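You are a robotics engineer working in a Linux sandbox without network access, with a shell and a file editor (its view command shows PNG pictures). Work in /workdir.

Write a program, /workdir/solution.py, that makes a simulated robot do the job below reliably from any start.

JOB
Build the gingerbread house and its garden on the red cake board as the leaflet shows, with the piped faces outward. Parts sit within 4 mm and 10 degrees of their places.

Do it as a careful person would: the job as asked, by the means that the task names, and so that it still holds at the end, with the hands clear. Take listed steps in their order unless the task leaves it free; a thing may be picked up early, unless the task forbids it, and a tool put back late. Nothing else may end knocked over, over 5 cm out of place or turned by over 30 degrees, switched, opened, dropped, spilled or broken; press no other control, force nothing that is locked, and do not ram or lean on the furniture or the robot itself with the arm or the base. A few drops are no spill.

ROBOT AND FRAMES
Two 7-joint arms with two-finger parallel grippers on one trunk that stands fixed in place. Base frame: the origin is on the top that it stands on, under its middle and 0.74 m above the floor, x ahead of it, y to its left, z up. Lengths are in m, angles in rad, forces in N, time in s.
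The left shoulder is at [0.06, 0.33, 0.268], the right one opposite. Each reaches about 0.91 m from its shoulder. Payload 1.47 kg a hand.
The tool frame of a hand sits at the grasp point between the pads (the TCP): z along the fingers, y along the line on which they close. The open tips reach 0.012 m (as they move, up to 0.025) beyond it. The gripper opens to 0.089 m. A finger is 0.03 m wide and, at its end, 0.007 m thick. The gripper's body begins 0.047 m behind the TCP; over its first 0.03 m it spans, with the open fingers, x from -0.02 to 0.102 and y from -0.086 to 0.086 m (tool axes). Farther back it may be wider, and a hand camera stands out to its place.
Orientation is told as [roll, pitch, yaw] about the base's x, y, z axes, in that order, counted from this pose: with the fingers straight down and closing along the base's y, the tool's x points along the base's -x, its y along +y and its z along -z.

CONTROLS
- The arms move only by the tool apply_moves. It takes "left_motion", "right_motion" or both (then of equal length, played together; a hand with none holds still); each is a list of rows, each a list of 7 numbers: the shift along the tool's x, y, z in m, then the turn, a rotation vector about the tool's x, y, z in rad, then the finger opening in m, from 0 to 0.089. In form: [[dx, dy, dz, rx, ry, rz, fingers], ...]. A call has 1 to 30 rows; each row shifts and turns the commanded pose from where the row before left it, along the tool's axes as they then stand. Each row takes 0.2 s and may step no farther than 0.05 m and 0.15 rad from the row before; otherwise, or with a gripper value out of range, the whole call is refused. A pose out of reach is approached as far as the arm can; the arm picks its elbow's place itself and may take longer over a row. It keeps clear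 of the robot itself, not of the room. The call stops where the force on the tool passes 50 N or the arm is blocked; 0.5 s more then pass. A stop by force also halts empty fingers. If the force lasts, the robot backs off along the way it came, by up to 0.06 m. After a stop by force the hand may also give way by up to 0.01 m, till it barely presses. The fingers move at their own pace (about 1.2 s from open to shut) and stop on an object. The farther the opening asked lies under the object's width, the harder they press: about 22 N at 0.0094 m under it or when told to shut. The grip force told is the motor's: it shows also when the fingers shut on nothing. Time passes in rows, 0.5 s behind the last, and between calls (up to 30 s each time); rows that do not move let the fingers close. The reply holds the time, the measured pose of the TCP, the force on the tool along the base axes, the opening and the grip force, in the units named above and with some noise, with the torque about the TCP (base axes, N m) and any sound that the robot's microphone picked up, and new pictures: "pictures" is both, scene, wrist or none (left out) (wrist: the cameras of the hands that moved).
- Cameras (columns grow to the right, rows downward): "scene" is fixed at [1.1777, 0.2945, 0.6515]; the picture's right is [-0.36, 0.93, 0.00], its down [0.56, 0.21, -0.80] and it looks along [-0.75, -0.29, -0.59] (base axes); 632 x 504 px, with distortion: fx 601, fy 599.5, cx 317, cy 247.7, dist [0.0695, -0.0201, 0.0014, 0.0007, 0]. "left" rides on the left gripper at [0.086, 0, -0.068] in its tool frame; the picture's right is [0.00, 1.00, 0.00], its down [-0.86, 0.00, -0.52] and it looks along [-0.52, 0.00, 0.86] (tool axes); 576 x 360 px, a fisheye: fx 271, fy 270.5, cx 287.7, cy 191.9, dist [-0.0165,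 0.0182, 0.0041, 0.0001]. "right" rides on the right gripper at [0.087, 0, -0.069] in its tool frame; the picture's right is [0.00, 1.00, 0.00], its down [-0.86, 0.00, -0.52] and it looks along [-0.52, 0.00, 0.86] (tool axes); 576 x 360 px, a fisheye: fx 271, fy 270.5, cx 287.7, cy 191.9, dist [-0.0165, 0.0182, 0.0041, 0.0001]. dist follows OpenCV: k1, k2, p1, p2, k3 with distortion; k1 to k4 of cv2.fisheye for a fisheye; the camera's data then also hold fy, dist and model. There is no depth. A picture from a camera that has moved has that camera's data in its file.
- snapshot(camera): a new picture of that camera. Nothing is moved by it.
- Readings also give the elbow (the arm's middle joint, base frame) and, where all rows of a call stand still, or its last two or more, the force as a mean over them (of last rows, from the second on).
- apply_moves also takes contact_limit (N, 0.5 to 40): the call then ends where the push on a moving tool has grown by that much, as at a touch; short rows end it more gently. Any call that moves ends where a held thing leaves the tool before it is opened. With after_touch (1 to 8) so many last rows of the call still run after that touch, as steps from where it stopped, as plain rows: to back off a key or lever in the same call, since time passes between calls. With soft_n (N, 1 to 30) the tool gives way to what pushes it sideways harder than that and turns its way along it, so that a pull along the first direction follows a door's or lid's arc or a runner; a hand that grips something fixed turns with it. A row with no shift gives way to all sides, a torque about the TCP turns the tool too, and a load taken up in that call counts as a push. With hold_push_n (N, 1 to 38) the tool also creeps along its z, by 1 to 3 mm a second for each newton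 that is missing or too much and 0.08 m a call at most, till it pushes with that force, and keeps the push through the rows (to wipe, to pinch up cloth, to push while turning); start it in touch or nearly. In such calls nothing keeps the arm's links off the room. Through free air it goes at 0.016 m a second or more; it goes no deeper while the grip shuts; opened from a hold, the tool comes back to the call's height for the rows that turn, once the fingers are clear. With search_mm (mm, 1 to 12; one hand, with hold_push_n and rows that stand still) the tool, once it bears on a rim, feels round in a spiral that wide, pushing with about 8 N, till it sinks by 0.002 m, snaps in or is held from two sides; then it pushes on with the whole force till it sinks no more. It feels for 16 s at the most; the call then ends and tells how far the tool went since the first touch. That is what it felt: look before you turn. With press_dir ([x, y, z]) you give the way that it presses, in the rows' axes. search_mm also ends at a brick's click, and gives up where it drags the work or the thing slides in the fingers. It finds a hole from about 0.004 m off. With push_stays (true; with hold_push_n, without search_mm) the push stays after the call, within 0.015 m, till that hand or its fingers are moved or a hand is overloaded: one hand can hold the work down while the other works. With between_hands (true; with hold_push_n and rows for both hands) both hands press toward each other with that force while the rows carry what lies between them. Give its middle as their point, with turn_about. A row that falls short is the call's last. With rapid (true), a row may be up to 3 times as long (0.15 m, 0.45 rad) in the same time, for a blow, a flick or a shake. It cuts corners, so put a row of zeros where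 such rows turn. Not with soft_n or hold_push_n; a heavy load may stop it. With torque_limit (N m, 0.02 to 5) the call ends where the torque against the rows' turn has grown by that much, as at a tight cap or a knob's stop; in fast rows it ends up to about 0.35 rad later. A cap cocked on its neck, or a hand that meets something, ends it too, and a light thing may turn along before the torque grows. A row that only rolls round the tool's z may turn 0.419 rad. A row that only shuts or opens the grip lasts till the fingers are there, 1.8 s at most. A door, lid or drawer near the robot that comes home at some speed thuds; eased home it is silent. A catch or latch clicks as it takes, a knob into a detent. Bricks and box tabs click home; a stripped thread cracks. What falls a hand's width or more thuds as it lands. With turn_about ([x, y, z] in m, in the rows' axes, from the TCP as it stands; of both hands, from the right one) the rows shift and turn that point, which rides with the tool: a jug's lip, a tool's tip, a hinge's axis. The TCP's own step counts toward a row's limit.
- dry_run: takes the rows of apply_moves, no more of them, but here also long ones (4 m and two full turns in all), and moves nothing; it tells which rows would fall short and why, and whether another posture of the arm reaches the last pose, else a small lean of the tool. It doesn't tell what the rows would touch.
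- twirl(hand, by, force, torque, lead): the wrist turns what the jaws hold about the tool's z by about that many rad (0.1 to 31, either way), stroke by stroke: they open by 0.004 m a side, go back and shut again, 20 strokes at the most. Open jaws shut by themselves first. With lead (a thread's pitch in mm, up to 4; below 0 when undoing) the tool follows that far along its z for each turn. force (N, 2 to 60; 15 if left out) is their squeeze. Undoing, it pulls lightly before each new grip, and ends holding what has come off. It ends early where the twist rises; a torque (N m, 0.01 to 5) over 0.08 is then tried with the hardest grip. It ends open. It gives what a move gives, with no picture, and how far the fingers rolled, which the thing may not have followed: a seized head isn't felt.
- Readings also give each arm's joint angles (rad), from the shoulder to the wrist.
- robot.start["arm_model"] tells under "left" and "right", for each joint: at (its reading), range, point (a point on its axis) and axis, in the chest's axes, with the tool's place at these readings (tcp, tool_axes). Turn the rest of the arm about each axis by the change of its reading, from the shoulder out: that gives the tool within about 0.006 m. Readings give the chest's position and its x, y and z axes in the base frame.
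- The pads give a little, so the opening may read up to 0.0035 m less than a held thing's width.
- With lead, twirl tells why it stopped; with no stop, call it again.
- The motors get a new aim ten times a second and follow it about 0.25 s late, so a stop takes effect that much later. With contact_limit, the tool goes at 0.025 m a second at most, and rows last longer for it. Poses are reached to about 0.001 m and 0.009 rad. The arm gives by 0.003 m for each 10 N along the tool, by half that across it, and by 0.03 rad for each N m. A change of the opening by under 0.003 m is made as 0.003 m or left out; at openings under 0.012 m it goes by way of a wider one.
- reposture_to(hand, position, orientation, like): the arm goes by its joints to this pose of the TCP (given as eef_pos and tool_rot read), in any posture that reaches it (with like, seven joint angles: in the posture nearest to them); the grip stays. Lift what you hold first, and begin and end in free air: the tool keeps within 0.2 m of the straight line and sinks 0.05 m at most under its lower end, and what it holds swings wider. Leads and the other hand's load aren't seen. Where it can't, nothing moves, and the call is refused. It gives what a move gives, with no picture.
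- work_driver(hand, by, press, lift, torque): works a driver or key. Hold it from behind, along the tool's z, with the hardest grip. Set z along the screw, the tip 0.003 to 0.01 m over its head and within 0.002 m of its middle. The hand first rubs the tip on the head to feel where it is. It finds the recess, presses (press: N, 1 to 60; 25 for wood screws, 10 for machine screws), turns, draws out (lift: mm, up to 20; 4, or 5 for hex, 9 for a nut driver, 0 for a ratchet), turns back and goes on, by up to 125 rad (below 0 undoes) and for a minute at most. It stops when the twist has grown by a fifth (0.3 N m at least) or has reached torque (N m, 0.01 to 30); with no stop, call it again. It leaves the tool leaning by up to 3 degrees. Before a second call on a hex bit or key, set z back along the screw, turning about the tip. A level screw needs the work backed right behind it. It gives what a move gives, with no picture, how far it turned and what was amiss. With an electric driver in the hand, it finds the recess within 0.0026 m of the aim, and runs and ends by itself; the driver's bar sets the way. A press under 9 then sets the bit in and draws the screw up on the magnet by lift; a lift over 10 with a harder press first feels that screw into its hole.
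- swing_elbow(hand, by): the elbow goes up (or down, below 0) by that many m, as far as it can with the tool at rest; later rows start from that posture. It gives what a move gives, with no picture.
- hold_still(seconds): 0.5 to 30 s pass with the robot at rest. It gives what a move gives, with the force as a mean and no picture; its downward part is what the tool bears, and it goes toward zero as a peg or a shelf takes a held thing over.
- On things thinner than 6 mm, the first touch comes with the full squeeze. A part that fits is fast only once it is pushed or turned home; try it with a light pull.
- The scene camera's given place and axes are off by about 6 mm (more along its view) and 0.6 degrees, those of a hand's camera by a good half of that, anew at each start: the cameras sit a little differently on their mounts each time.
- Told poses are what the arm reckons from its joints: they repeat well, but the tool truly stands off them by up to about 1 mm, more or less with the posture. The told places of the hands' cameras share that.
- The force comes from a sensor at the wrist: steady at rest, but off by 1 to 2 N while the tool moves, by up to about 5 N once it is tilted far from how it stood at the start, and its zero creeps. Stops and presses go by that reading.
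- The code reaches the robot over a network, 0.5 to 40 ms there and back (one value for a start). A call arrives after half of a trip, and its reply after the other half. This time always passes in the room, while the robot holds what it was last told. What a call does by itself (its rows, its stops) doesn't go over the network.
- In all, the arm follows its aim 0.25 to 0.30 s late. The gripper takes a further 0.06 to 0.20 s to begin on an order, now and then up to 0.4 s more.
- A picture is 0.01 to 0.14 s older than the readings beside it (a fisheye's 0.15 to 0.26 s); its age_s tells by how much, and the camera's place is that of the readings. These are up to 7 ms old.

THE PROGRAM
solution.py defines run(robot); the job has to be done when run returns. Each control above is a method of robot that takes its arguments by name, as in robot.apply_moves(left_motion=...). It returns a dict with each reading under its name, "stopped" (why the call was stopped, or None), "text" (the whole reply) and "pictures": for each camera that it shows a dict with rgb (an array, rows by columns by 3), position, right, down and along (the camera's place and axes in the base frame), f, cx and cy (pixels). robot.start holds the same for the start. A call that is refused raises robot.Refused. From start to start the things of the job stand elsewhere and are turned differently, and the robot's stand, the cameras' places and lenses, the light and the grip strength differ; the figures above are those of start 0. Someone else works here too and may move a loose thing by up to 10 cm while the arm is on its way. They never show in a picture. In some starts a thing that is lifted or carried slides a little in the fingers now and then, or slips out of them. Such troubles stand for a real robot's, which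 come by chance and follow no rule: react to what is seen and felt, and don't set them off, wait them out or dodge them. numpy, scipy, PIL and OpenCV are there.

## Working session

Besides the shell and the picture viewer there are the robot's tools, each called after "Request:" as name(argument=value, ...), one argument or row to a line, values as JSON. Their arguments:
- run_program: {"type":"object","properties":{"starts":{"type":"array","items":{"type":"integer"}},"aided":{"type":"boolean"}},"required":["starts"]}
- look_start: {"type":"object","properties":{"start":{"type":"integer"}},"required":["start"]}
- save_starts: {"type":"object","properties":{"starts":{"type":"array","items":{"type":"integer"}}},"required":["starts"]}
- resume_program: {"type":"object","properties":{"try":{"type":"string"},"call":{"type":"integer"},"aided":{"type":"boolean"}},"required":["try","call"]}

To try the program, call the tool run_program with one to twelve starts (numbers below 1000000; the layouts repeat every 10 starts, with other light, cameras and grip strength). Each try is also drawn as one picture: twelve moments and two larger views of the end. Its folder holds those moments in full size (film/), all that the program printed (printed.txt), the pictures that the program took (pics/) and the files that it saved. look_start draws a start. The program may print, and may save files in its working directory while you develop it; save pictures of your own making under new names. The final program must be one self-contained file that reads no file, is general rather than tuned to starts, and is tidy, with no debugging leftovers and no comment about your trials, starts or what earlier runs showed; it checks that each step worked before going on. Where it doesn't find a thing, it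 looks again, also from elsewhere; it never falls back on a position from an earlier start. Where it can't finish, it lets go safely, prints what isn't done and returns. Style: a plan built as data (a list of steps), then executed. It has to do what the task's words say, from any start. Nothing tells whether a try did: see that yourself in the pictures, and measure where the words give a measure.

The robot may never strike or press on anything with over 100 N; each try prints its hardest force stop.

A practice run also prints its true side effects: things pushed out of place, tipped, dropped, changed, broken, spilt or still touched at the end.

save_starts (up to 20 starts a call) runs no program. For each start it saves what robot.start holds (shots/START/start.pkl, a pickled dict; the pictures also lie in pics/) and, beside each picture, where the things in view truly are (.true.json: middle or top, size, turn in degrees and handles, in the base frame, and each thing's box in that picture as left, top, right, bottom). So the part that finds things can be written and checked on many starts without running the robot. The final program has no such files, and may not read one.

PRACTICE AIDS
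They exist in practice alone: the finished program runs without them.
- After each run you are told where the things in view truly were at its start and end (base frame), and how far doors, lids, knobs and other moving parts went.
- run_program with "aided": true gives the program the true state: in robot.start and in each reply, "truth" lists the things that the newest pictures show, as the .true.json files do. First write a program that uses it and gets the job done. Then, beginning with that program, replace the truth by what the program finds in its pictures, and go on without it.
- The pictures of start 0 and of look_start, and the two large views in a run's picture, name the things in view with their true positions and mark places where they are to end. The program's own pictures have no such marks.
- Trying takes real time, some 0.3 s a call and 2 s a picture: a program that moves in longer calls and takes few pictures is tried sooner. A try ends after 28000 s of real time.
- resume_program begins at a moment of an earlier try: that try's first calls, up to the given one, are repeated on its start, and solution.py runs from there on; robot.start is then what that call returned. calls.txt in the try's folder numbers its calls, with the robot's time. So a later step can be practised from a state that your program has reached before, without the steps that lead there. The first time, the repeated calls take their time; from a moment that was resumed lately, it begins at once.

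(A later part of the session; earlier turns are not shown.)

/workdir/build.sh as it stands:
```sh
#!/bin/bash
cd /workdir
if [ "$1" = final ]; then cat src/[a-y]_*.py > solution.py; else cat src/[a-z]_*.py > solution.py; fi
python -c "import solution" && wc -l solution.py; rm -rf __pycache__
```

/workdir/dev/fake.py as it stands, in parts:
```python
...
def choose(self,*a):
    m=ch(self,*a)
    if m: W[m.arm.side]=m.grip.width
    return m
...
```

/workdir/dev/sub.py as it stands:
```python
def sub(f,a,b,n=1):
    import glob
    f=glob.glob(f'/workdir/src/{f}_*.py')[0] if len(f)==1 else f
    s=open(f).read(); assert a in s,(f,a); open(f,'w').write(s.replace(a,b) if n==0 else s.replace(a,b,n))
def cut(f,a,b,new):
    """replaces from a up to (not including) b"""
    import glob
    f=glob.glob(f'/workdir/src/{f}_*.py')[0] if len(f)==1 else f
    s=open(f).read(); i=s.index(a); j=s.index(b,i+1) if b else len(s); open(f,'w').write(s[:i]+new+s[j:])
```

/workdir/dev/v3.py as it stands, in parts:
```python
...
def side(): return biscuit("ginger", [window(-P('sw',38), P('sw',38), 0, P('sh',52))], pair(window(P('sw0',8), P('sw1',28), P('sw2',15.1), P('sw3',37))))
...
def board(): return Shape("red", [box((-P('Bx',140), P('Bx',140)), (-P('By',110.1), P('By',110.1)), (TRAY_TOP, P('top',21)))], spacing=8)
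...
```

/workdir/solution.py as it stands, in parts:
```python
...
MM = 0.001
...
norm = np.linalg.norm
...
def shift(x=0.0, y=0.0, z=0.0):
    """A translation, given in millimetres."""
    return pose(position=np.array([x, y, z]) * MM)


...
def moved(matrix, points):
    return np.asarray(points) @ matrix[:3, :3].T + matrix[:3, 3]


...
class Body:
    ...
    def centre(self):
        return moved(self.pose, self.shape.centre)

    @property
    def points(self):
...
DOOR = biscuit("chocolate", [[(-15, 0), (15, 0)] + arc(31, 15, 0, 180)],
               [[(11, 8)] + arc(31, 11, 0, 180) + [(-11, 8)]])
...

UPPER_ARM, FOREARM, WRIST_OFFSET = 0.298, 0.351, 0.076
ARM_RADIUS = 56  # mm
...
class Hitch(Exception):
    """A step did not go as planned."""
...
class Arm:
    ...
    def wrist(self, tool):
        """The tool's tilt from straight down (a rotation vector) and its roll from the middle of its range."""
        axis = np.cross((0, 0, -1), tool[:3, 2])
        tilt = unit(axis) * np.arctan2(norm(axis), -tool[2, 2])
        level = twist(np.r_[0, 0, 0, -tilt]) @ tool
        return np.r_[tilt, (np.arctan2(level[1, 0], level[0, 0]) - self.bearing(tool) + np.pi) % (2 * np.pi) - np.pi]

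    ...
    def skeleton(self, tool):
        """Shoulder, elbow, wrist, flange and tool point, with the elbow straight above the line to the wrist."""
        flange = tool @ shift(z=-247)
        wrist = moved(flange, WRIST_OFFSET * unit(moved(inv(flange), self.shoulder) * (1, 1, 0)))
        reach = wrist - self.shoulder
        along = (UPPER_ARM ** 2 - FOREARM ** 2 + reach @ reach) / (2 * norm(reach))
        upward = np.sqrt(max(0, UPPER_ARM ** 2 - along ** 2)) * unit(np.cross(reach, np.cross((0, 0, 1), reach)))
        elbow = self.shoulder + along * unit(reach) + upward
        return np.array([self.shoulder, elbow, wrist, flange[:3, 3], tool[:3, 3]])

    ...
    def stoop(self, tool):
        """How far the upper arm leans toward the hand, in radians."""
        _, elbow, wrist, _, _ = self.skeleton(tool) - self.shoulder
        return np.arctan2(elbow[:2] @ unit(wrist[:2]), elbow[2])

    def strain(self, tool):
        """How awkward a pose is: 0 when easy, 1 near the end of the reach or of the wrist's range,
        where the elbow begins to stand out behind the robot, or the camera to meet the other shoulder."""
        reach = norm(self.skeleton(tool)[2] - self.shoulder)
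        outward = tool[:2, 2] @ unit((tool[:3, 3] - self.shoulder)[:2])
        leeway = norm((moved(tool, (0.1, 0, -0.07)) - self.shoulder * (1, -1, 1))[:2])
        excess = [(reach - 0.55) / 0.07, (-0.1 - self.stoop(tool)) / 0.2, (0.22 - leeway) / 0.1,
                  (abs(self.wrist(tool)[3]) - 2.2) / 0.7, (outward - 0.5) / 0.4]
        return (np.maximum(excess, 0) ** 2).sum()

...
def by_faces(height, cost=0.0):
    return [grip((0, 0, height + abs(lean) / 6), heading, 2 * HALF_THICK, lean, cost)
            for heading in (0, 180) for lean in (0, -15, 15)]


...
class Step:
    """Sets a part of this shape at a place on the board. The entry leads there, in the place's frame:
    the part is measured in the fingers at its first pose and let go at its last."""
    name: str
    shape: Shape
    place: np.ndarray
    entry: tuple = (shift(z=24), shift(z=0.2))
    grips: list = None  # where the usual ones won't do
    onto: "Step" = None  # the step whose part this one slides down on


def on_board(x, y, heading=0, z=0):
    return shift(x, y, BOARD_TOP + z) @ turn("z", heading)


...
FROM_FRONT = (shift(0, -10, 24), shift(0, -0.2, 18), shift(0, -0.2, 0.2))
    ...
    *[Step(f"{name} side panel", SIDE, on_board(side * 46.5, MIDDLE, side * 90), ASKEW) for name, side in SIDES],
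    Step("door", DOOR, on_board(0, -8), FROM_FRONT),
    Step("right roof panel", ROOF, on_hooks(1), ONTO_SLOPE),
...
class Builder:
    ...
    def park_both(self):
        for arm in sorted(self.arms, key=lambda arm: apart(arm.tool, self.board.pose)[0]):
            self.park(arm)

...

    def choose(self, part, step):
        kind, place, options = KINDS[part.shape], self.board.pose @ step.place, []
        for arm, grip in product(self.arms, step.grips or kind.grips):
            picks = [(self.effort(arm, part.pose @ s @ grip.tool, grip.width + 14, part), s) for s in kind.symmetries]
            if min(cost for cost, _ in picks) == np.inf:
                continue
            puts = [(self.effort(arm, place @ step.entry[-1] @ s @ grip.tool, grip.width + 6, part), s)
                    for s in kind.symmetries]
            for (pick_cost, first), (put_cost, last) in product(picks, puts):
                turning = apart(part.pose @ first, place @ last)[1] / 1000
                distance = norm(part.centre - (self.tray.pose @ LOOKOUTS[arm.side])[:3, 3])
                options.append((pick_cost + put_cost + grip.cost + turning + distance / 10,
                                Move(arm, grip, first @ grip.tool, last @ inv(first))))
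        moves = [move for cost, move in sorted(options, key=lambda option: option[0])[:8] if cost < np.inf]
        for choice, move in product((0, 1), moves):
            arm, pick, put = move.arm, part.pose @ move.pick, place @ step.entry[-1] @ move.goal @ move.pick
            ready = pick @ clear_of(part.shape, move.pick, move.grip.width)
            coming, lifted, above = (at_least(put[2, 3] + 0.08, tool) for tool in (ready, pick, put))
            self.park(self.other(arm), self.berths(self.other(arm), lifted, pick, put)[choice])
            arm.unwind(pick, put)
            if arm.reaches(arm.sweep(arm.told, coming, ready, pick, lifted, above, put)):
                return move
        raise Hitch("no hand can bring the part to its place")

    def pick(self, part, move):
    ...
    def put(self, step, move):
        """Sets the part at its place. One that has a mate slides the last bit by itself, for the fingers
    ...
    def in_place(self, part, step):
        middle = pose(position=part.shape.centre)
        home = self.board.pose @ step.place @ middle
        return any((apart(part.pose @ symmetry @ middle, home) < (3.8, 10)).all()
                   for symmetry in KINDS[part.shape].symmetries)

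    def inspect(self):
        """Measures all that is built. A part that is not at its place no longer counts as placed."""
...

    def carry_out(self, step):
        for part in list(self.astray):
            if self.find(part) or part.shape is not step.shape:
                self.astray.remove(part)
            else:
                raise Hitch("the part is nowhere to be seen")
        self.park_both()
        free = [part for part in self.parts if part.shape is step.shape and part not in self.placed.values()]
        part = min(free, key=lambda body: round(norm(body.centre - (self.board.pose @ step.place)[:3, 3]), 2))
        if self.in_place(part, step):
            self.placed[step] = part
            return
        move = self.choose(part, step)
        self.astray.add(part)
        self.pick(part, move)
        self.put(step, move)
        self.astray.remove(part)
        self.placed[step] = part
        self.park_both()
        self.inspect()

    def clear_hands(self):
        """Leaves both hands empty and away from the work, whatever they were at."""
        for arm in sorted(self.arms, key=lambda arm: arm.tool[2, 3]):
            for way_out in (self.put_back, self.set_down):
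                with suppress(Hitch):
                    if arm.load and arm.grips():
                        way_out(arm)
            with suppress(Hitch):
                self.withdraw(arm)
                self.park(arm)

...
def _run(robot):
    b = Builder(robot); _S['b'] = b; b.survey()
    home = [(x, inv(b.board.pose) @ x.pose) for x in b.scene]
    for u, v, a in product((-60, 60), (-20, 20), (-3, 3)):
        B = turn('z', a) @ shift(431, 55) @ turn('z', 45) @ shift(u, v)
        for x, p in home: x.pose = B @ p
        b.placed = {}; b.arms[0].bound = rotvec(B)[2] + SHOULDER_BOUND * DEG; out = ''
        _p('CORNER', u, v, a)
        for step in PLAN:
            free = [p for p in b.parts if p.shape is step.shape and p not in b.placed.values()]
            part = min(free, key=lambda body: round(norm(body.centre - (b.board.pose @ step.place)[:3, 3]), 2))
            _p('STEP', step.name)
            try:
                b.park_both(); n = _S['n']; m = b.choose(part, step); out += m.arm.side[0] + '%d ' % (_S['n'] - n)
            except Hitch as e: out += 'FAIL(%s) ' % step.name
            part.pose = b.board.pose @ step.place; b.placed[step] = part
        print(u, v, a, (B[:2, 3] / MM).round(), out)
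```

```bash
cd /workdir/dev && cat > ed.py <<'EOF'
from sub import *
sub('d','''        where the elbow begins to stand out behind the robot, or the camera to meet the other shoulder."""''',
'''        where the elbow begins to stand out behind the robot, or the hand to meet the other shoulder."""''')
sub('d','''        leeway = norm((moved(tool, (0.1, 0, -0.07)) - self.shoulder * (1, -1, 1))[:2])
        excess = [(reach - 0.55) / 0.07, (-0.1 - self.stoop(tool)) / 0.2, (0.22 - leeway) / 0.1,
                  (abs(self.wrist(tool)[3]) - 2.2) / 0.7, (outward - 0.5) / 0.4]
''','''        camera, flange = (norm((moved(tool, point) - self.shoulder * (1, -1, 1))[:2])
                          for point in ((0.1, 0, -0.07), (0, 0, -HAND)))
        excess = [(reach - 0.55) / 0.07, (abs(self.wrist(tool)[3]) - 2.2) / 0.7, (outward - 0.5) / 0.4,
                  (-0.1 - self.stoop(tool)) / 0.2, (0.22 - camera) / 0.1, (0.17 - flange) / 0.007]
''')
sub('d','UPPER_ARM, FOREARM, WRIST_OFFSET = 0.298, 0.351, 0.076','UPPER_ARM, FOREARM, WRIST_OFFSET, HAND = 0.298, 0.351, 0.076, 0.247')
sub('d','tool @ shift(z=-247)','tool @ shift(z=-HAND / MM)')
sub('e','''this one slides down on
''','''this one slides down on
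    stopover: "Step" = None  # where the part is set down for a new grip if no hand can bring it in one go
''')
sub('e','''on_board(0, -8), FROM_FRONT),''','''on_board(0, -8), FROM_FRONT,
         stopover=Step("door", DOOR, on_board(-90, -85), grips=by_faces(22))),''')
sub('f','''                return move
        raise Hitch("no hand can bring the part to its place")
''','''                return move
        return None
''')
sub('f','''    def choose(self, part, step):
''','''    def choose(self, part, step):
        """The easiest move that a dry run bears out, if any. The other arm is left out of its way."""
''')
cut('f','''        if self.in_place(part, step):
            self.placed[step] = part
''','''    def clear_hands''','''        if not self.in_place(part, step):
            self.bring(part, step)
        self.placed[step] = part
        self.inspect()

''')
sub('f','''    def carry_out(self, step):
''','''    def bring(self, part, step):
        move = self.choose(part, step)
        if not move and step.stopover:
            self.bring(part, step.stopover)
            move = self.choose(part, step)
        if not move:
            raise Hitch("no hand can bring the part to its place")
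        self.astray.add(part)
        self.pick(part, move)
        self.put(step, move)
        self.astray.remove(part)
        self.park_both()

    def carry_out(self, step):
''')
sub('/workdir/dev/corners.txt',"m = b.choose(part, step); out +=","""m = b.choose(part, step)
                if not m and step.stopover:
                    m = b.choose(part, step.stopover); out += 'via-' + (m.arm.side[0] if m else 'FAIL'); part.pose = b.board.pose @ step.stopover.place; m = b.choose(part, step)
                if not m: raise Hitch()
                out +=""")
sub('/workdir/dev/corners.txt',"product((-60, 60), (-20, 20), (-3, 3))","[*product((-65,), (-25, 25), (-3, 3)), (-20, -25, -3), (20, -25, -3)]")
EOF
python ed.py; cd ..; ./build.sh; cd dev; for k in 7 2 1; do python fake.py $k | head -3;  grep -A22 "STEP door" /tmp/log.txt | grep move | cut -c12-; done; cd ..; cat dev/corners.txt >> solution.py
```

```text
1559 solution.py
The house and its garden are built.
real 20 cpu 21
]   move left [  6.4   0.   48.4 178.5  -0.  -23.5] [0. 0. 0. 0. 0. 0.]
]   move right [   0.   -15.9   37.4 -123.1  123.1    8.6] [0. 0. 0. 0. 0. 0.]
The house and its garden are built.
real 20 cpu 21
]   move left [   0.   -15.9   37.4 -123.1  123.1    8.6] [0. 0. 0. 0. 0. 0.]
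]   move left [ -0.   -0.   62.7   0.  180.    0. ] [0. 0. 0. 0. 0. 0.]
The house and its garden are built.
real 20 cpu 21
]   move left [   0.   -15.9   37.4 -123.1  123.1    8.6] [0. 0. 0. 0. 0. 0.]
]   move left [ -0.   -0.   62.7   0.  180.    0. ] [0. 0. 0. 0. 0. 0.]
```

Request:
run_program(
  starts=[9],
  aided=true,
)

```text
start 9: the program ran to its end; ended at 587 s after 366 calls; force stops 0; side effects: none; picture: runs/036_start9/film.png
truly, at the start (base frame, m): red cake board middle [0.426, 0.045, 0.02], turned 45.0 degrees; gingerbread gable middle [0.185, -0.045, 0.058], turned 45.0 degrees; gingerbread gable middle [0.52, 0.285, 0.058], turned 45.0 degrees; gingerbread roof panel middle [0.23, -0.091, 0.043], turned 45.0 degrees; gingerbread roof panel middle [0.565, 0.238, 0.043], turned 45.0 degrees; gingerbread side panel middle [0.297, -0.117, 0.036], turned 45.0 degrees; gingerbread side panel middle [0.589, 0.171, 0.036], turned 45.0 degrees; chocolate door middle [0.156, -0.165, 0.033], turned 45.0 degrees; forked tree biscuit middle [0.226, -0.187, 0.043], turned 45.0 degrees; pointed tree biscuit middle [0.279, -0.226, 0.052], turned 45.0 degrees; gingerbread fence middle [0.346, -0.16, 0.026], turned 45.0 degrees; forked tree biscuit middle [0.661, 0.241, 0.043], turned 45.0 degrees; pointed tree biscuit middle [0.699, 0.188, 0.052], turned 45.0 degrees; gingerbread fence middle [0.631, 0.121, 0.026], turned 45.0 degrees; wafer roll middle [0.542, -0.073, 0.019], turned -45.0 degrees; yellow fruit drop middle [0.399, -0.199, 0.021], turned 45.0 degrees
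truly, at the end (base frame, m): red cake board middle [0.426, 0.045, 0.02], turned 45.0 degrees; gingerbread gable middle [0.185, -0.045, 0.058], turned 45.0 degrees; gingerbread gable middle [0.52, 0.285, 0.058], turned 45.0 degrees; gingerbread roof panel middle [0.23, -0.091, 0.043], turned 45.0 degrees; gingerbread roof panel middle [0.565, 0.238, 0.043], turned 45.0 degrees; gingerbread side panel middle [0.297, -0.117, 0.036], turned 45.0 degrees; gingerbread side panel middle [0.589, 0.171, 0.036], turned 45.0 degrees; chocolate door middle [0.156, -0.165, 0.033], turned 45.0 degrees; forked tree biscuit middle [0.226, -0.187, 0.043], turned 45.0 degrees; pointed tree biscuit middle [0.279, -0.226, 0.052], turned 45.0 degrees; gingerbread fence middle [0.346, -0.16, 0.026], turned 45.0 degrees; forked tree biscuit middle [0.661, 0.241, 0.043], turned 45.0 degrees; pointed tree biscuit middle [0.699, 0.188, 0.052], turned 45.0 degrees; gingerbread fence middle [0.631, 0.121, 0.026], turned 45.0 degrees; wafer roll middle [0.542, -0.073, 0.019], turned -45.0 degrees; yellow fruit drop middle [0.399, -0.199, 0.021], turned 45.0 degrees
-65 -25 -3 [402. -30.] l2 l2 l5 l2 via-lr6 l2 l2 r1 l5 l2 l4 l2 r1 l2 r1 r1 r1 l2 
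-65 -25 3 [403.  12.] l2 l2 r1 l2 via-lr6 l2 l2 r2 l5 l2 l5 l2 r2 l2 r2 l2 r2 l2 
-65 25 -3 [368.   7.] l2 l2 l5 l2 via-lr6 l2 l2 r2 l2 l2 l5 l2 r2 l2 r1 l2 r1 l2 
-65 25 3 [365.  46.] l2 l2 l5 l2 via-lr6 l2 l2 r2 l5 l2 l5 l2 r2 l2 r2 r2 r2 l2 
-20 -25 -3 [435.   0.] l2 l2 r2 l2 l5 l2 l2 r2 l5 l2 l5 l2 r2 l2 r2 r2 r2 l2 
20 -25 -3 [465.  27.] r1 l2 r1 l2 l5 l2 l2 r2 l5 l2 l5 l2 r2 l2 r2 r2 r2 l5 
real 445 cpu 50
```

```bash
cd /workdir && ./build.sh && wc -l solution.py && cat build.sh && ls runs | tail -20
```

```text
1559 solution.py
1559 solution.py
#!/bin/bash
cd /workdir
if [ "$1" = final ]; then cat src/[a-y]_*.py > solution.py; else cat src/[a-z]_*.py > solution.py; fi
python -c "import solution" && wc -l solution.py; rm -rf __pycache__
033_start106
033_start107
033_start108
033_start109
033_start116
033_start117
034_start105
034_start110
034_start111
034_start112
034_start113
034_start114
034_start115
034_start118
034_start119
034_start120
034_start126
034_start127
035_start9
036_start9
```

```bash
cd /workdir && cat src/e_plan.py src/f_builder.py
```

```text
# ---------------------------------------------------------------- the plan

@dataclass(eq=False)
class Grip:
    tool: np.ndarray  # in the part's frame
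    width: float
    cost: float


def grip(tips, heading, width, lean=0.0, cost=0.0):
    """A grip from above with the fingertips at that point of the part."""
    return Grip(shift(*tips) @ downward(heading, lean) @ shift(z=-fingertip(width)), width, cost + abs(lean) / 100)


def by_faces(height, cost=0.0):
    return [grip((0, 0, height + abs(lean) / 6), heading, 2 * HALF_THICK, lean, cost)
            for heading in (0, 180) for lean in (0, -15, 15)]


def by_edges(height, width):
    return [grip((0, 0, height), heading, width, lean) for heading in (-90, 90) for lean in (0, -15, 15)]


@dataclass(eq=False)
class Kind:
    """A kind of part: how to hold it, which turns leave it looking the same and how it may rest."""
    name: str
    grips: list
    squeeze: float  # mm by which the fingers are told to close under the part's width
    symmetries: tuple = (np.eye(4),)
    tilts: tuple = (0, 90, -90)
    pinch: float = None  # the light grip in N for a brittle part


EITHER_WAY = (np.eye(4), turn("z", 180))
ANY_WAY = tuple(turn("z", a) for a in range(0, 360, 45))
DROP_GRIPS = [grip((ahead, 0, 7.5 + lean / 5), 0, 19.5, lean, cost)
              for ahead, lean, cost in ((0, 0, 0), (7, 15, 0), (8, 30, 0), (0, 15, 0.4), (0, 30, 0.6))]
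KINDS = {
    GABLE: Kind("gable", by_faces(66), 4.5),
    SIDE: Kind("side panel", by_faces(28), 4.5),
    DOOR: Kind("door", [grip((0, -12.5, 13), -90, 30, -8), grip((0, -12.5, 13), 90, 30, 8)], 5),
    ROOF: Kind("roof panel", by_faces(38), 4.5, (np.eye(4), shift(z=66) @ turn("y", 180))),
    WAFER: Kind("wafer roll", [grip((0, 0, 5.5), 0, 18)], 0.75, EITHER_WAY, (0,), pinch=0.6),
    FORKED_TREE: Kind("forked tree", by_faces(38), 0.05, EITHER_WAY, pinch=1.4),
    POINTED_TREE: Kind("pointed tree", by_faces(67.5), 0.05, EITHER_WAY, pinch=1.4),
    FENCE: Kind("fence", by_edges(11, 60) + by_faces(12, 0.5), 4, EITHER_WAY),
    YELLOW_DROP: Kind("yellow drop", DROP_GRIPS, 3, ANY_WAY, (0, 90)),
    PURPLE_DROP: Kind("purple drop", DROP_GRIPS, 3, ANY_WAY, (0, 90)),
}


@dataclass(eq=False)
class Step:
    """Sets a part of this shape at a place on the board. The entry leads there, in the place's frame:
    the part is measured in the fingers at its first pose and let go at its last."""
    name: str
    shape: Shape
    place: np.ndarray
    entry: tuple = (shift(z=24), shift(z=0.2))
    grips: list = None  # where the usual ones won't do
    onto: "Step" = None  # the step whose part this one slides down on
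    stopover: "Step" = None  # where the part is set down for a new grip if no hand can bring it in one go


def on_board(x, y, heading=0, z=0):
    return shift(x, y, BOARD_TOP + z) @ turn("z", heading)


def on_hooks(side):
    return on_board(side * 57.3, MIDDLE, side * 90, 54.9) @ turn("x", ROOF_PITCH - 90) @ shift(y=-HALF_THICK)


ASKEW = (shift(z=70) @ turn("z", 30), shift(z=17) @ turn("z", 30), shift(z=15), shift(z=0.2))
FROM_FRONT = (shift(0, -10, 24), shift(0, -0.2, 18), shift(0, -0.2, 0.2))
ONTO_SLOPE = (shift(0, -12, 8), shift(0, -0.8, 3), shift(0, -0.8, 0.5))
# The finger under the second roof panel has to pass over the first one's upper edge.
OVER_RIDGE = tuple(offset @ turn("x", 12) for offset in ONTO_SLOPE[:2] + (shift(0, -0.8, 1.8),))
CROSSWISE = (shift(z=72), shift(z=0.2))
SIDES = (("left", -1), ("right", 1))
FORKS = {name: Step(f"{name} forked tree", FORKED_TREE, on_board(side * 100, MIDDLE)) for name, side in SIDES}

PLAN = [
    Step("front gable", GABLE, on_board(0, 0)),
    Step("back gable", GABLE, on_board(0, 2 * MIDDLE, 180)),
    *[Step(f"{name} side panel", SIDE, on_board(side * 46.5, MIDDLE, side * 90), ASKEW) for name, side in SIDES],
    Step("door", DOOR, on_board(0, -8), FROM_FRONT,
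         stopover=Step("door", DOOR, on_board(-90, -85), grips=by_faces(22))),
    Step("right roof panel", ROOF, on_hooks(1), ONTO_SLOPE),
    Step("left roof panel", ROOF, on_hooks(-1), OVER_RIDGE, by_faces(52)),
    Step("wafer roll on the ridge", WAFER, on_board(0, MIDDLE, 90, 95), (shift(z=15), shift(z=0.6))),
    *FORKS.values(),
    *[Step(f"{name} pointed tree", POINTED_TREE, fork.place @ turn("z", 90), CROSSWISE, onto=fork)
      for name, fork in FORKS.items()],
    *[Step(f"{name} fence", FENCE, on_board(side * 90, -85)) for name, side in SIDES],
    Step("back left drop", YELLOW_DROP, on_board(-27, -48.2)),
    Step("back right drop", PURPLE_DROP, on_board(27, -48.2)),
    Step("front left drop", PURPLE_DROP, on_board(-27, -88.2)),
    Step("front right drop", YELLOW_DROP, on_board(27, -88.2)),
]
TRIES = 5  # for each step

# Where each hand waits and watches the board, and from where it measures the board first (board frame).
LOOKOUTS = {"right": shift(-190, -195, 150) @ downward(-128, -22), "left": shift(250, 50, 170) @ downward(5, -22)}
ASIDE = {"right": shift(-20, -880, 200) @ downward(-120), "left": shift(560, 370, 280) @ downward(50)}  # base frame
SHOULDER_BOUND = -65  # turned farther (board frame), the left shoulder's housing would brush the leaflet
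SEARCH_SPOTS = [(0, -60, 0), (0, 110, 0), (-230, -60, 0), (230, -60, 0), (-230, 90, 0), (230, 90, 0)]
SURVEYS = {"right": [(-60, -70, -110), (60, 20, -20), (-30, 80, 90), (-150, 0, 150)],
           "left": [(130, 20, 10), (60, -80, -70), (-80, -50, -150), (-60, 70, -220)]}


# ---------------------------------------------------------------- building

@dataclass(eq=False)
class Move:
    """One way to bring a part to its goal."""
    arm: Arm
    grip: Grip
    pick: np.ndarray  # the tool in the part's frame
    goal: np.ndarray  # the part's pose in the place's frame


def clear_of(shape, tool, width):
    """The move back along the tool that takes the fingers well clear of a part; the tool is in the part's frame."""
    return shift(z=moved(inv(tool), shape.corners)[:, 2].min() / MM - fingertip(width) - 14)


class Builder:
    def __init__(self, robot):
        self.link = Link(robot)
        self.arms = [Arm(self.link, side) for side in ("left", "right")]
        self.scene_camera = Camera()
        self.board, self.guides = Body(BOARD, np.eye(4)), Body(GUIDES, np.eye(4))
        self.tray, self.racks = Body(TRAY, np.eye(4)), Body(RACKS, np.eye(4))
        self.room = [Body(TABLE, np.eye(4)), Body(LEAFLET, np.eye(4))]
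        self.parts = [Body(shape, shift(x, y, TRAY_TOP)) for shape, x, y, _ in PACKING]
        self.scene = [self.board, self.guides, self.tray, self.racks, *self.room, *self.parts]
        self.placed = {}  # step: part
        self.astray = set()  # parts that have to be looked for

    def other(self, arm):
        return self.arms[arm is self.arms[0]]

    def robot_bodies(self):
        return [body for arm in self.arms for body in (arm.hand, *arm.limbs)]

    # ------------------------------------------------------------ looking

    def photograph(self):
        rows = {f"{arm.side}_motion": arm.rows([arm.aim.pose]) for arm in self.arms}
        pictures = self.link.call("apply_moves", **rows, pictures="both")["pictures"]
        cameras = {arm.side: arm.camera for arm in self.arms} | {"scene": self.scene_camera}
        views = [View(pictures[name], camera, self.robot_bodies()) for name, camera in cameras.items()]
        for arm in self.arms:
            arm.error = np.eye(4)
            if arm.load:
                arm.load.pose = arm.tool @ arm.hold
        return views

    def look(self):
        """Takes pictures and follows the board in them, with all that stands on it."""
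        views, riders = self.photograph(), [self.board, self.guides, *self.placed.values()]
        heading = rotvec(self.board.pose)[2] / DEG
        for reaches in ((6, 3), (12, 6, 3, 3)):
            loose = Unknown(self.board.pose, (5, 5, 0), (0, 0, 2), riders)
            found = fit(views, [self.board, self.guides], self.scene, [loose], reaches)
            if agreement(found, self.guides)[0] > 0.6:
                return views
            motion = board_guess(views, heading + np.arange(-45, 46, 3)) @ inv(self.board.pose)
            for body in riders:
                body.pose = motion @ body.pose
        raise Hitch("the board is not to be seen")

    def measure(self, views, loose, reaches=(6, 4, 3)):
        """Fits the hands against the board, and with them the loose unknowns' parts. Returns the marks."""
        told = [view.told for view in views]
        unknowns = [Unknown(pose(position=arm.tool[:3, 3]), 0.4, 0.05, [arm.load] if arm.load else [], [view])
                    for arm, view in zip(self.arms, views)]
        unknowns.append(Unknown(self.board.pose, 0.3, 0, views=views[2:]))
        parts = [part for unknown in loose for part in unknown.bodies]
        found = fit(views, [self.board, self.guides, *parts], self.scene, unknowns + loose, reaches)
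        for arm, view, before in zip(self.arms, views, told):
            arm.error = view.told @ inv(before) @ arm.error
            if arm.load:
                arm.hold = inv(arm.tool) @ arm.load.pose
        return found

    def look_at(self, part):
        """Measures a part where it rests. Tells how well the pictures bear it out."""
        loose = Unknown(pose(position=part.centre), (3, 3, 0.3), (0.5, 0.5, 2), [part])
        return agreement(self.measure(self.look(), [loose]), part)[0]

    def look_in_hand(self, arm, mate=None, in_doubt=False):
        """Measures how the part sits in the fingers, and how its mate stands if it is to slide onto one.
        It may have slid down, or any way once it has met something."""
        views, part = self.look(), arm.load
        pads = arm.tool @ shift(z=15) @ turn("y", np.arctan2(-arm.tool[2, 0], -arm.tool[2, 2]) / DEG)
        unknowns = [Unknown(pads, 0.15, 0.15, [part])]
        if mate:
            unknowns = [Unknown(pads, (0.5, 0.15, 0.3), (0.15, 1.5, 0.15), [part]),
                        Unknown(mate.pose, (0.5, 0.5, 0), (0.7, 0, 0.3), [mate])]
        best, _ = agreement(self.measure(views, unknowns), part)
        for mm, degrees in [(0.3, 0.8)] + [(3, 5)] * in_doubt:
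            loose = Unknown(pads, (mm, 0.1, 4), (0.1, degrees, 0.1), [part])
            share, count = agreement(fit(views, [part], self.scene, [loose], (16, 10, 6, 4, 3)), part)
            if share > 0.45 and (share - best) * count > 5 and (in_doubt or loose.total[2] > MM):
                fit(views, [part], self.scene, [Unknown(pads, (0.3, 0.1, 2), (0.1, 2, 0.1), [part])], (4, 3, 3))
                best, arm.hold = share, inv(arm.tool) @ part.pose
            part.pose = arm.tool @ arm.hold

    def find(self, part):
        """Looks for a part that is not where it was: from afar, from above the tray if need be, then close by."""
        tilts, last_seen = KINDS[part.shape].tilts, part.pose
        for spot in [None, part.centre, *moved(self.tray.pose, np.array(SEARCH_SPOTS) * MM)]:
            if spot is not None:
                self.hover(spot, 190)
            if locate(self.look(), part, tilts, self.scene) > 0.45:
                self.hover(part.centre, 125)
                if locate(self.look(), part, tilts, self.scene) > 0.55:
                    return True
            part.pose = last_seen
        return False

    def find_kit(self):
        """Finds the board with the scene camera. Tells whether the picture bears it out."""
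        view = self.photograph()[2]
        motion = board_guess([view], range(0, 360, 3)) @ inv(self.board.pose)
        for body in self.scene:
            body.pose = motion @ body.pose
        return agreement(self.calibrate([view], (12, 6, 3)), self.guides)[0] > 0.6

    def survey(self):
        """Finds the kit, and how each camera sits on its mount."""
        if not self.find_kit():
            for arm in self.arms:
                arm.follow(arm.sweep(*(at_least(0.35, tool) for tool in (arm.tool, ASIDE[arm.side]))))
            self.scene_camera = Camera()
            if not self.find_kit():
                raise Hitch("the board is not to be seen")
        self.arms[0].bound = rotvec(self.tray.pose)[2] + SHOULDER_BOUND * DEG
        views = []
        for arm in self.arms:
            self.travel(arm, self.board.pose @ shift(z=130) @ LOOKOUTS[arm.side])
            arm.unwind()
        for arm in self.arms:
            for x, y, heading in SURVEYS[arm.side]:
                self.travel(arm, self.board.pose @ shift(x, y, 135) @ downward(heading))
                views.append(View(arm.pause(pictures="wrist")["pictures"][arm.side], arm.camera, self.robot_bodies()))
            self.park(arm)
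        self.calibrate(views + self.photograph(), (20, 12, 6, 3, 3))

    def calibrate(self, views, reaches):
        cameras = dict.fromkeys(view.camera for view in views)
        unknowns = [Unknown(self.board.pose, (20, 20, 0), (0, 0, 5), self.scene)]
        unknowns += [Unknown(None, 5, 0.6, camera=camera) for camera in cameras]
        unknowns += [Unknown(self.board.pose, 0.4, 0.02, views=[view for view in views if view.camera is camera])
                     for camera in cameras]
        unknowns += [Unknown(view.pose, 0.1, 0.02, views=[view]) for view in views]
        return fit(views, [self.board, self.guides, *self.parts], self.scene, unknowns, reaches)

    # ------------------------------------------------------------ moving

    def strain(self, arm, tool):
        """The arm's own strain, and more as its upper arm sinks toward the leaflet's upper edge."""
        upper_arm = moved(inv(self.tray.pose), along_segment(*arm.skeleton(tool)[:2], 0.01)) / MM
        clearance = norm(upper_arm[:, 1:] - LEAFLET_TOP, axis=1).min() - ARM_RADIUS
        return arm.strain(tool) + (max(0, 16 - clearance) / 8) ** 2

    def route(self, arm, end):
        """Poses across to above the end, at the lowest height that is clear of everything."""
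        others = [body for body in self.scene if body is not arm.load] + [self.other(arm).hand]
        openings = np.linspace(arm.width, arm.opening, 1 + int(abs(arm.width - arm.opening) + 18) // 20)

        def carried(tool):
            load = [Body(arm.load.shape, shift(z=-slid) @ tool @ arm.hold) for slid in (0, 10) if arm.load]
            return load + [Body(hand_shape(round(opening)), tool) for opening in openings]

        for level in np.arange(min(arm.tool[2, 3], end[2, 3]), 0.4, 0.012):
            across = arm.sweep(at_least(level, arm.tool), at_least(level, end))
            if all(gap(body, others, 0.01) >= 0.01
                   for tool in [across[0]] + in_steps(across, 16, 10) for body in carried(tool)):
                return across
        raise Hitch("no free way for the hand")

    def cross(self, arm, end):
        """Goes over everything to above the end. Tells how many mm are left to go down."""
        across = self.route(arm, end)
        if not arm.follow(across, 20 if arm.load else 35):
            raise Hitch("the hand was held up on its way")
        arm.raise_elbow()
        return apart(across[-1], end)[0]

    def travel(self, arm, end):
        if self.cross(arm, end) > 0.5 and not arm.feel([end]):
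            raise Hitch("the hand met something on its way down")

    def approach(self, arm, target):
        """Travels to the pose that target() gives, with a look at the board before going down.
        Tells whether it got there without a touch."""
        for _ in range(3):
            end = target()
            if self.cross(arm, end) > 15:
                self.look()
            if apart(end, target())[0] < 4:
                break
        return arm.feel([target()])

    def berths(self, arm, *busy):
        """Where an arm may wait: first its lookout, unless the other one needs that room to get to these poses."""
        other = self.other(arm)
        taken = np.vstack([other.outline(tool) for tool in (other.tool, *busy)])
        return sorted([self.tray.pose @ LOOKOUTS[arm.side], ASIDE[arm.side]],
                      key=lambda tool: cdist(arm.outline(tool), taken).min() < 0.18)

    def park(self, arm, berth=None):
        berth = self.berths(arm)[0] if berth is None else berth
        if apart(arm.tool, berth)[0] > 10:
            arm.opening = WIDEST
            self.travel(arm, berth)
            arm.unwind()

    def park_both(self):
        for arm in sorted(self.arms, key=lambda arm: apart(arm.tool, self.board.pose)[0]):
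            self.park(arm)

    def make_room(self, arm, *tools):
        self.park(self.other(arm), self.berths(self.other(arm), *tools)[0])

    def hover(self, point, height):
        """Brings the camera of the handier arm to look at a point from that height, as far as it gets there."""
        above = shift(*point[:2] / MM, height)
        options = [(arm, above @ downward(arm.bearing(above) / DEG + roll, lean))
                   for arm in self.arms for roll, lean in ((0, 0), (0, 20), (0, 40), (-90, 0), (90, 0))]
        arm, tool = min(options, key=lambda option: self.strain(*option))
        if self.strain(arm, tool) > 2:
            return
        while gap(Body(hand_shape(WIDEST), tool), self.scene, 0.03) < 0.03:
            tool = shift(z=10) @ tool
        arm.opening = WIDEST
        with suppress(Hitch):
            self.make_room(arm, tool)
            self.travel(arm, tool)

    # ------------------------------------------------------------ one step

    def effort(self, arm, tool, opening, part):
        """What it costs to have the hand there; infinite where it does not fit."""
        strain, others = self.strain(arm, tool), [body for body in self.scene if body is not part]
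        if strain > 2:
            return np.inf
        room = min(gap(Body(hand_shape(round(opening)), tool @ shift(z=-back)), others, 0.004) for back in (0, 15))
        return strain + (0.004 - room) * 100 if room > 0.0003 else np.inf

    def choose(self, part, step):
        """The easiest move that a dry run bears out, if any. The other arm is left out of its way."""
        kind, place, options = KINDS[part.shape], self.board.pose @ step.place, []
        for arm, grip in product(self.arms, step.grips or kind.grips):
            picks = [(self.effort(arm, part.pose @ s @ grip.tool, grip.width + 14, part), s) for s in kind.symmetries]
            if min(cost for cost, _ in picks) == np.inf:
                continue
            puts = [(self.effort(arm, place @ step.entry[-1] @ s @ grip.tool, grip.width + 6, part), s)
                    for s in kind.symmetries]
            for (pick_cost, first), (put_cost, last) in product(picks, puts):
                turning = apart(part.pose @ first, place @ last)[1] / 1000
                distance = norm(part.centre - (self.tray.pose @ LOOKOUTS[arm.side])[:3, 3])
                options.append((pick_cost + put_cost + grip.cost + turning + distance / 10,
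                                Move(arm, grip, first @ grip.tool, last @ inv(first))))
        moves = [move for cost, move in sorted(options, key=lambda option: option[0])[:8] if cost < np.inf]
        for choice, move in product((0, 1), moves):
            arm, pick, put = move.arm, part.pose @ move.pick, place @ step.entry[-1] @ move.goal @ move.pick
            ready = pick @ clear_of(part.shape, move.pick, move.grip.width)
            coming, lifted, above = (at_least(put[2, 3] + 0.08, tool) for tool in (ready, pick, put))
            self.park(self.other(arm), self.berths(self.other(arm), lifted, pick, put)[choice])
            arm.unwind(pick, put)
            if arm.reaches(arm.sweep(arm.told, coming, ready, pick, lifted, above, put)):
                return move
        return None

    def pick(self, part, move):
        arm, above = move.arm, move.pick @ clear_of(part.shape, move.pick, move.grip.width)
        arm.opening = move.grip.width + 14
        if not self.approach(arm, lambda: part.pose @ above) or self.look_at(part) < 0.5:
            raise Hitch("the part is not where it was")
        if not arm.feel([part.pose @ above, part.pose @ move.pick]):
            raise Hitch("the fingers met something")
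        kind = KINDS[part.shape]
        if kind.pinch:
            arm.pinch(move.grip.width, kind.squeeze, kind.pinch)
        else:
            arm.grasp(move.grip.width, kind.squeeze)
        if not arm.grips() or abs(arm.width - move.grip.width) > 4:
            raise Hitch("the fingers did not close on the part")
        hold = inv(arm.tool) @ part.pose
        hold[1, 3] = inv(move.pick)[1, 3]
        arm.load, arm.hold, arm.origin = part, hold, arm.tool
        if not arm.follow([shift(z=14) @ arm.tool], 5):
            raise Hitch("the part did not come along")

    def lower(self, arm, path):
        """Feels along the path; where the part meets a sloping edge, it follows the sideways push.
        Tells whether the part got in between its guides, and whether it met any on the way."""
        steps, unloaded = in_steps(path, 1, 2), arm.reading("contact_force")
        ahead = path
        for touches in range(5):
            arm.feel(ahead, 3, 2.5 if KINDS[arm.load.shape].pinch else 4)
            arm.check_load()
            if apart(arm.tool, steps[-1])[0] < 1.8:
                break
            steps = still_ahead(steps, arm.tool, 2)
            arm.follow([steps[0]] * 3)
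            push = arm.reading("contact_force") - unloaded
            if push[2] > 8 or push[2] > 3 and norm(push[:2]) < 0.25 * push[2]:
                break
            nudge = shift(*unit(push[:2]) * min(0.7, 0.4 * norm(push[:2])))
            steps = [nudge @ step for step in steps]
            ahead = steps[:-1:2] + steps[-1:]
        return apart(arm.tool, steps[-1])[0] < 4, touches > 0

    def put(self, step, move):
        """Sets the part at its place. One that has a mate slides the last bit by itself, for the fingers
        cannot go lower than the mate's top."""
        arm, part, mate = move.arm, move.arm.load, self.placed.get(step.onto)
        lowest, slack = (mate.points[:, 2].max() + (fingertip(arm.width) + 1.5) * MM, 16) if mate else (0, 3)

        def path():
            place = self.board.pose @ step.place
            if mate:
                place[:2, 3] = mate.centre[:2]
            return [place @ offset @ move.goal @ inv(arm.hold) for offset in step.entry]

        for attempt in range(4):
            if apart(arm.tool, path()[0])[0] > 15:
                if not self.approach(arm, lambda: path()[0]):
                    arm.follow([shift(z=14) @ arm.tool], 5)
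                self.make_room(arm, path()[-1])
            self.look_in_hand(arm, mate, in_doubt=attempt > 0)
            entry = [at_least(lowest, tool) for tool in path()]
            if apart(arm.tool, entry[0])[0] > 15:
                continue
            seated, touched = self.lower(arm, entry)
            if touched or KINDS[part.shape].pinch:  # a lightly held part may ride up in the fingers unfelt
                self.look_in_hand(arm, in_doubt=True)
            else:
                self.look()
            if seated and apart(entry[-1], path()[-1])[0] < slack:
                self.release(arm)
                part.pose = self.board.pose @ step.place @ move.goal
                return
            arm.follow([at_least(entry[0][2, 3], arm.tool)], 5)
        raise Hitch("the part does not go in")

    def release(self, arm):
        part, width = arm.load, arm.width
        arm.set_fingers(width + 6.5)
        arm.load = None
        arm.follow([arm.tool @ clear_of(part.shape, inv(arm.hold), width)], 6)

    def put_back(self, arm):
        arm.raise_elbow()
        self.travel(arm, shift(z=30) @ arm.origin)
        self.lower(arm, [arm.tool, arm.origin])
        self.release(arm)

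    def set_down(self, arm):
        arm.feel([pose(position=(0, 0, -arm.load.points[:, 2].min())) @ arm.tool])
        self.release(arm)

    def withdraw(self, arm):
        """Gets empty fingers out from among the things."""
        arm.load = None
        arm.set_fingers(max(arm.width, arm.opening) + 8)
        arm.follow([arm.tool @ shift(z=-40)], 6)

    def in_place(self, part, step):
        middle = pose(position=part.shape.centre)
        home = self.board.pose @ step.place @ middle
        return any((apart(part.pose @ symmetry @ middle, home) < (3.8, 10)).all()
                   for symmetry in KINDS[part.shape].symmetries)

    def inspect(self):
        """Measures all that is built. A part that is not at its place no longer counts as placed."""
        views = self.look()
        homes = {part: part.pose for part in self.placed.values()}
        found = self.measure(views, [Unknown(pose(position=part.centre), 0.15, 0.2, [part]) for part in homes], (3, 3))
        at_home = {part: agreement(found, part)[0] for part in homes}
        found = self.measure(views, [Unknown(pose(position=part.centre), 1.5, 3, [part]) for part in homes], (4, 3, 3))
        for step, part in list(self.placed.items()):
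            share, count = agreement(found, part)
            gone = (0.6 - share) * count > 20
            if gone or (share - at_home[part]) * count > 15 and not self.in_place(part, step):
                del self.placed[step]
                self.astray.add(part)
            else:
                part.pose = homes[part]

    def bring(self, part, step):
        move = self.choose(part, step)
        if not move and step.stopover:
            self.bring(part, step.stopover)
            move = self.choose(part, step)
        if not move:
            raise Hitch("no hand can bring the part to its place")
        self.astray.add(part)
        self.pick(part, move)
        self.put(step, move)
        self.astray.remove(part)
        self.park_both()

    def carry_out(self, step):
        for part in list(self.astray):
            if self.find(part) or part.shape is not step.shape:
                self.astray.remove(part)
            else:
                raise Hitch("the part is nowhere to be seen")
        self.park_both()
        free = [part for part in self.parts if part.shape is step.shape and part not in self.placed.values()]
        part = min(free, key=lambda body: round(norm(body.centre - (self.board.pose @ step.place)[:3, 3]), 2))
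        if not self.in_place(part, step):
            self.bring(part, step)
        self.placed[step] = part
        self.inspect()

    def clear_hands(self):
        """Leaves both hands empty and away from the work, whatever they were at."""
        for arm in sorted(self.arms, key=lambda arm: arm.tool[2, 3]):
            for way_out in (self.put_back, self.set_down):
                with suppress(Hitch):
                    if arm.load and arm.grips():
                        way_out(arm)
            with suppress(Hitch):
                self.withdraw(arm)
                self.park(arm)

    def build(self, plan):
        """Takes the steps in their order. Before each, and at the end, it mends what has come undone."""
        tries = dict.fromkeys(plan, TRIES)
        for step in plan + plan[-1:]:
            for due in plan[:plan.index(step) + 1]:
                while due not in self.placed and tries[due]:
                    tries[due] -= 1
                    try:
                        self.carry_out(due)
                    except Hitch as hitch:
                        print(f"{due.name}: {hitch}")
                        self.clear_hands()
            if step not in self.placed:
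                return


def run(robot):
    builder = Builder(robot)
    try:
        builder.survey()
        builder.build(PLAN)
    except Hitch as hitch:
        print(hitch)
    undone = [step.name for step in PLAN if step not in builder.placed]
    print("Not done: " + ", ".join(undone) if undone else "The house and its garden are built.")
```

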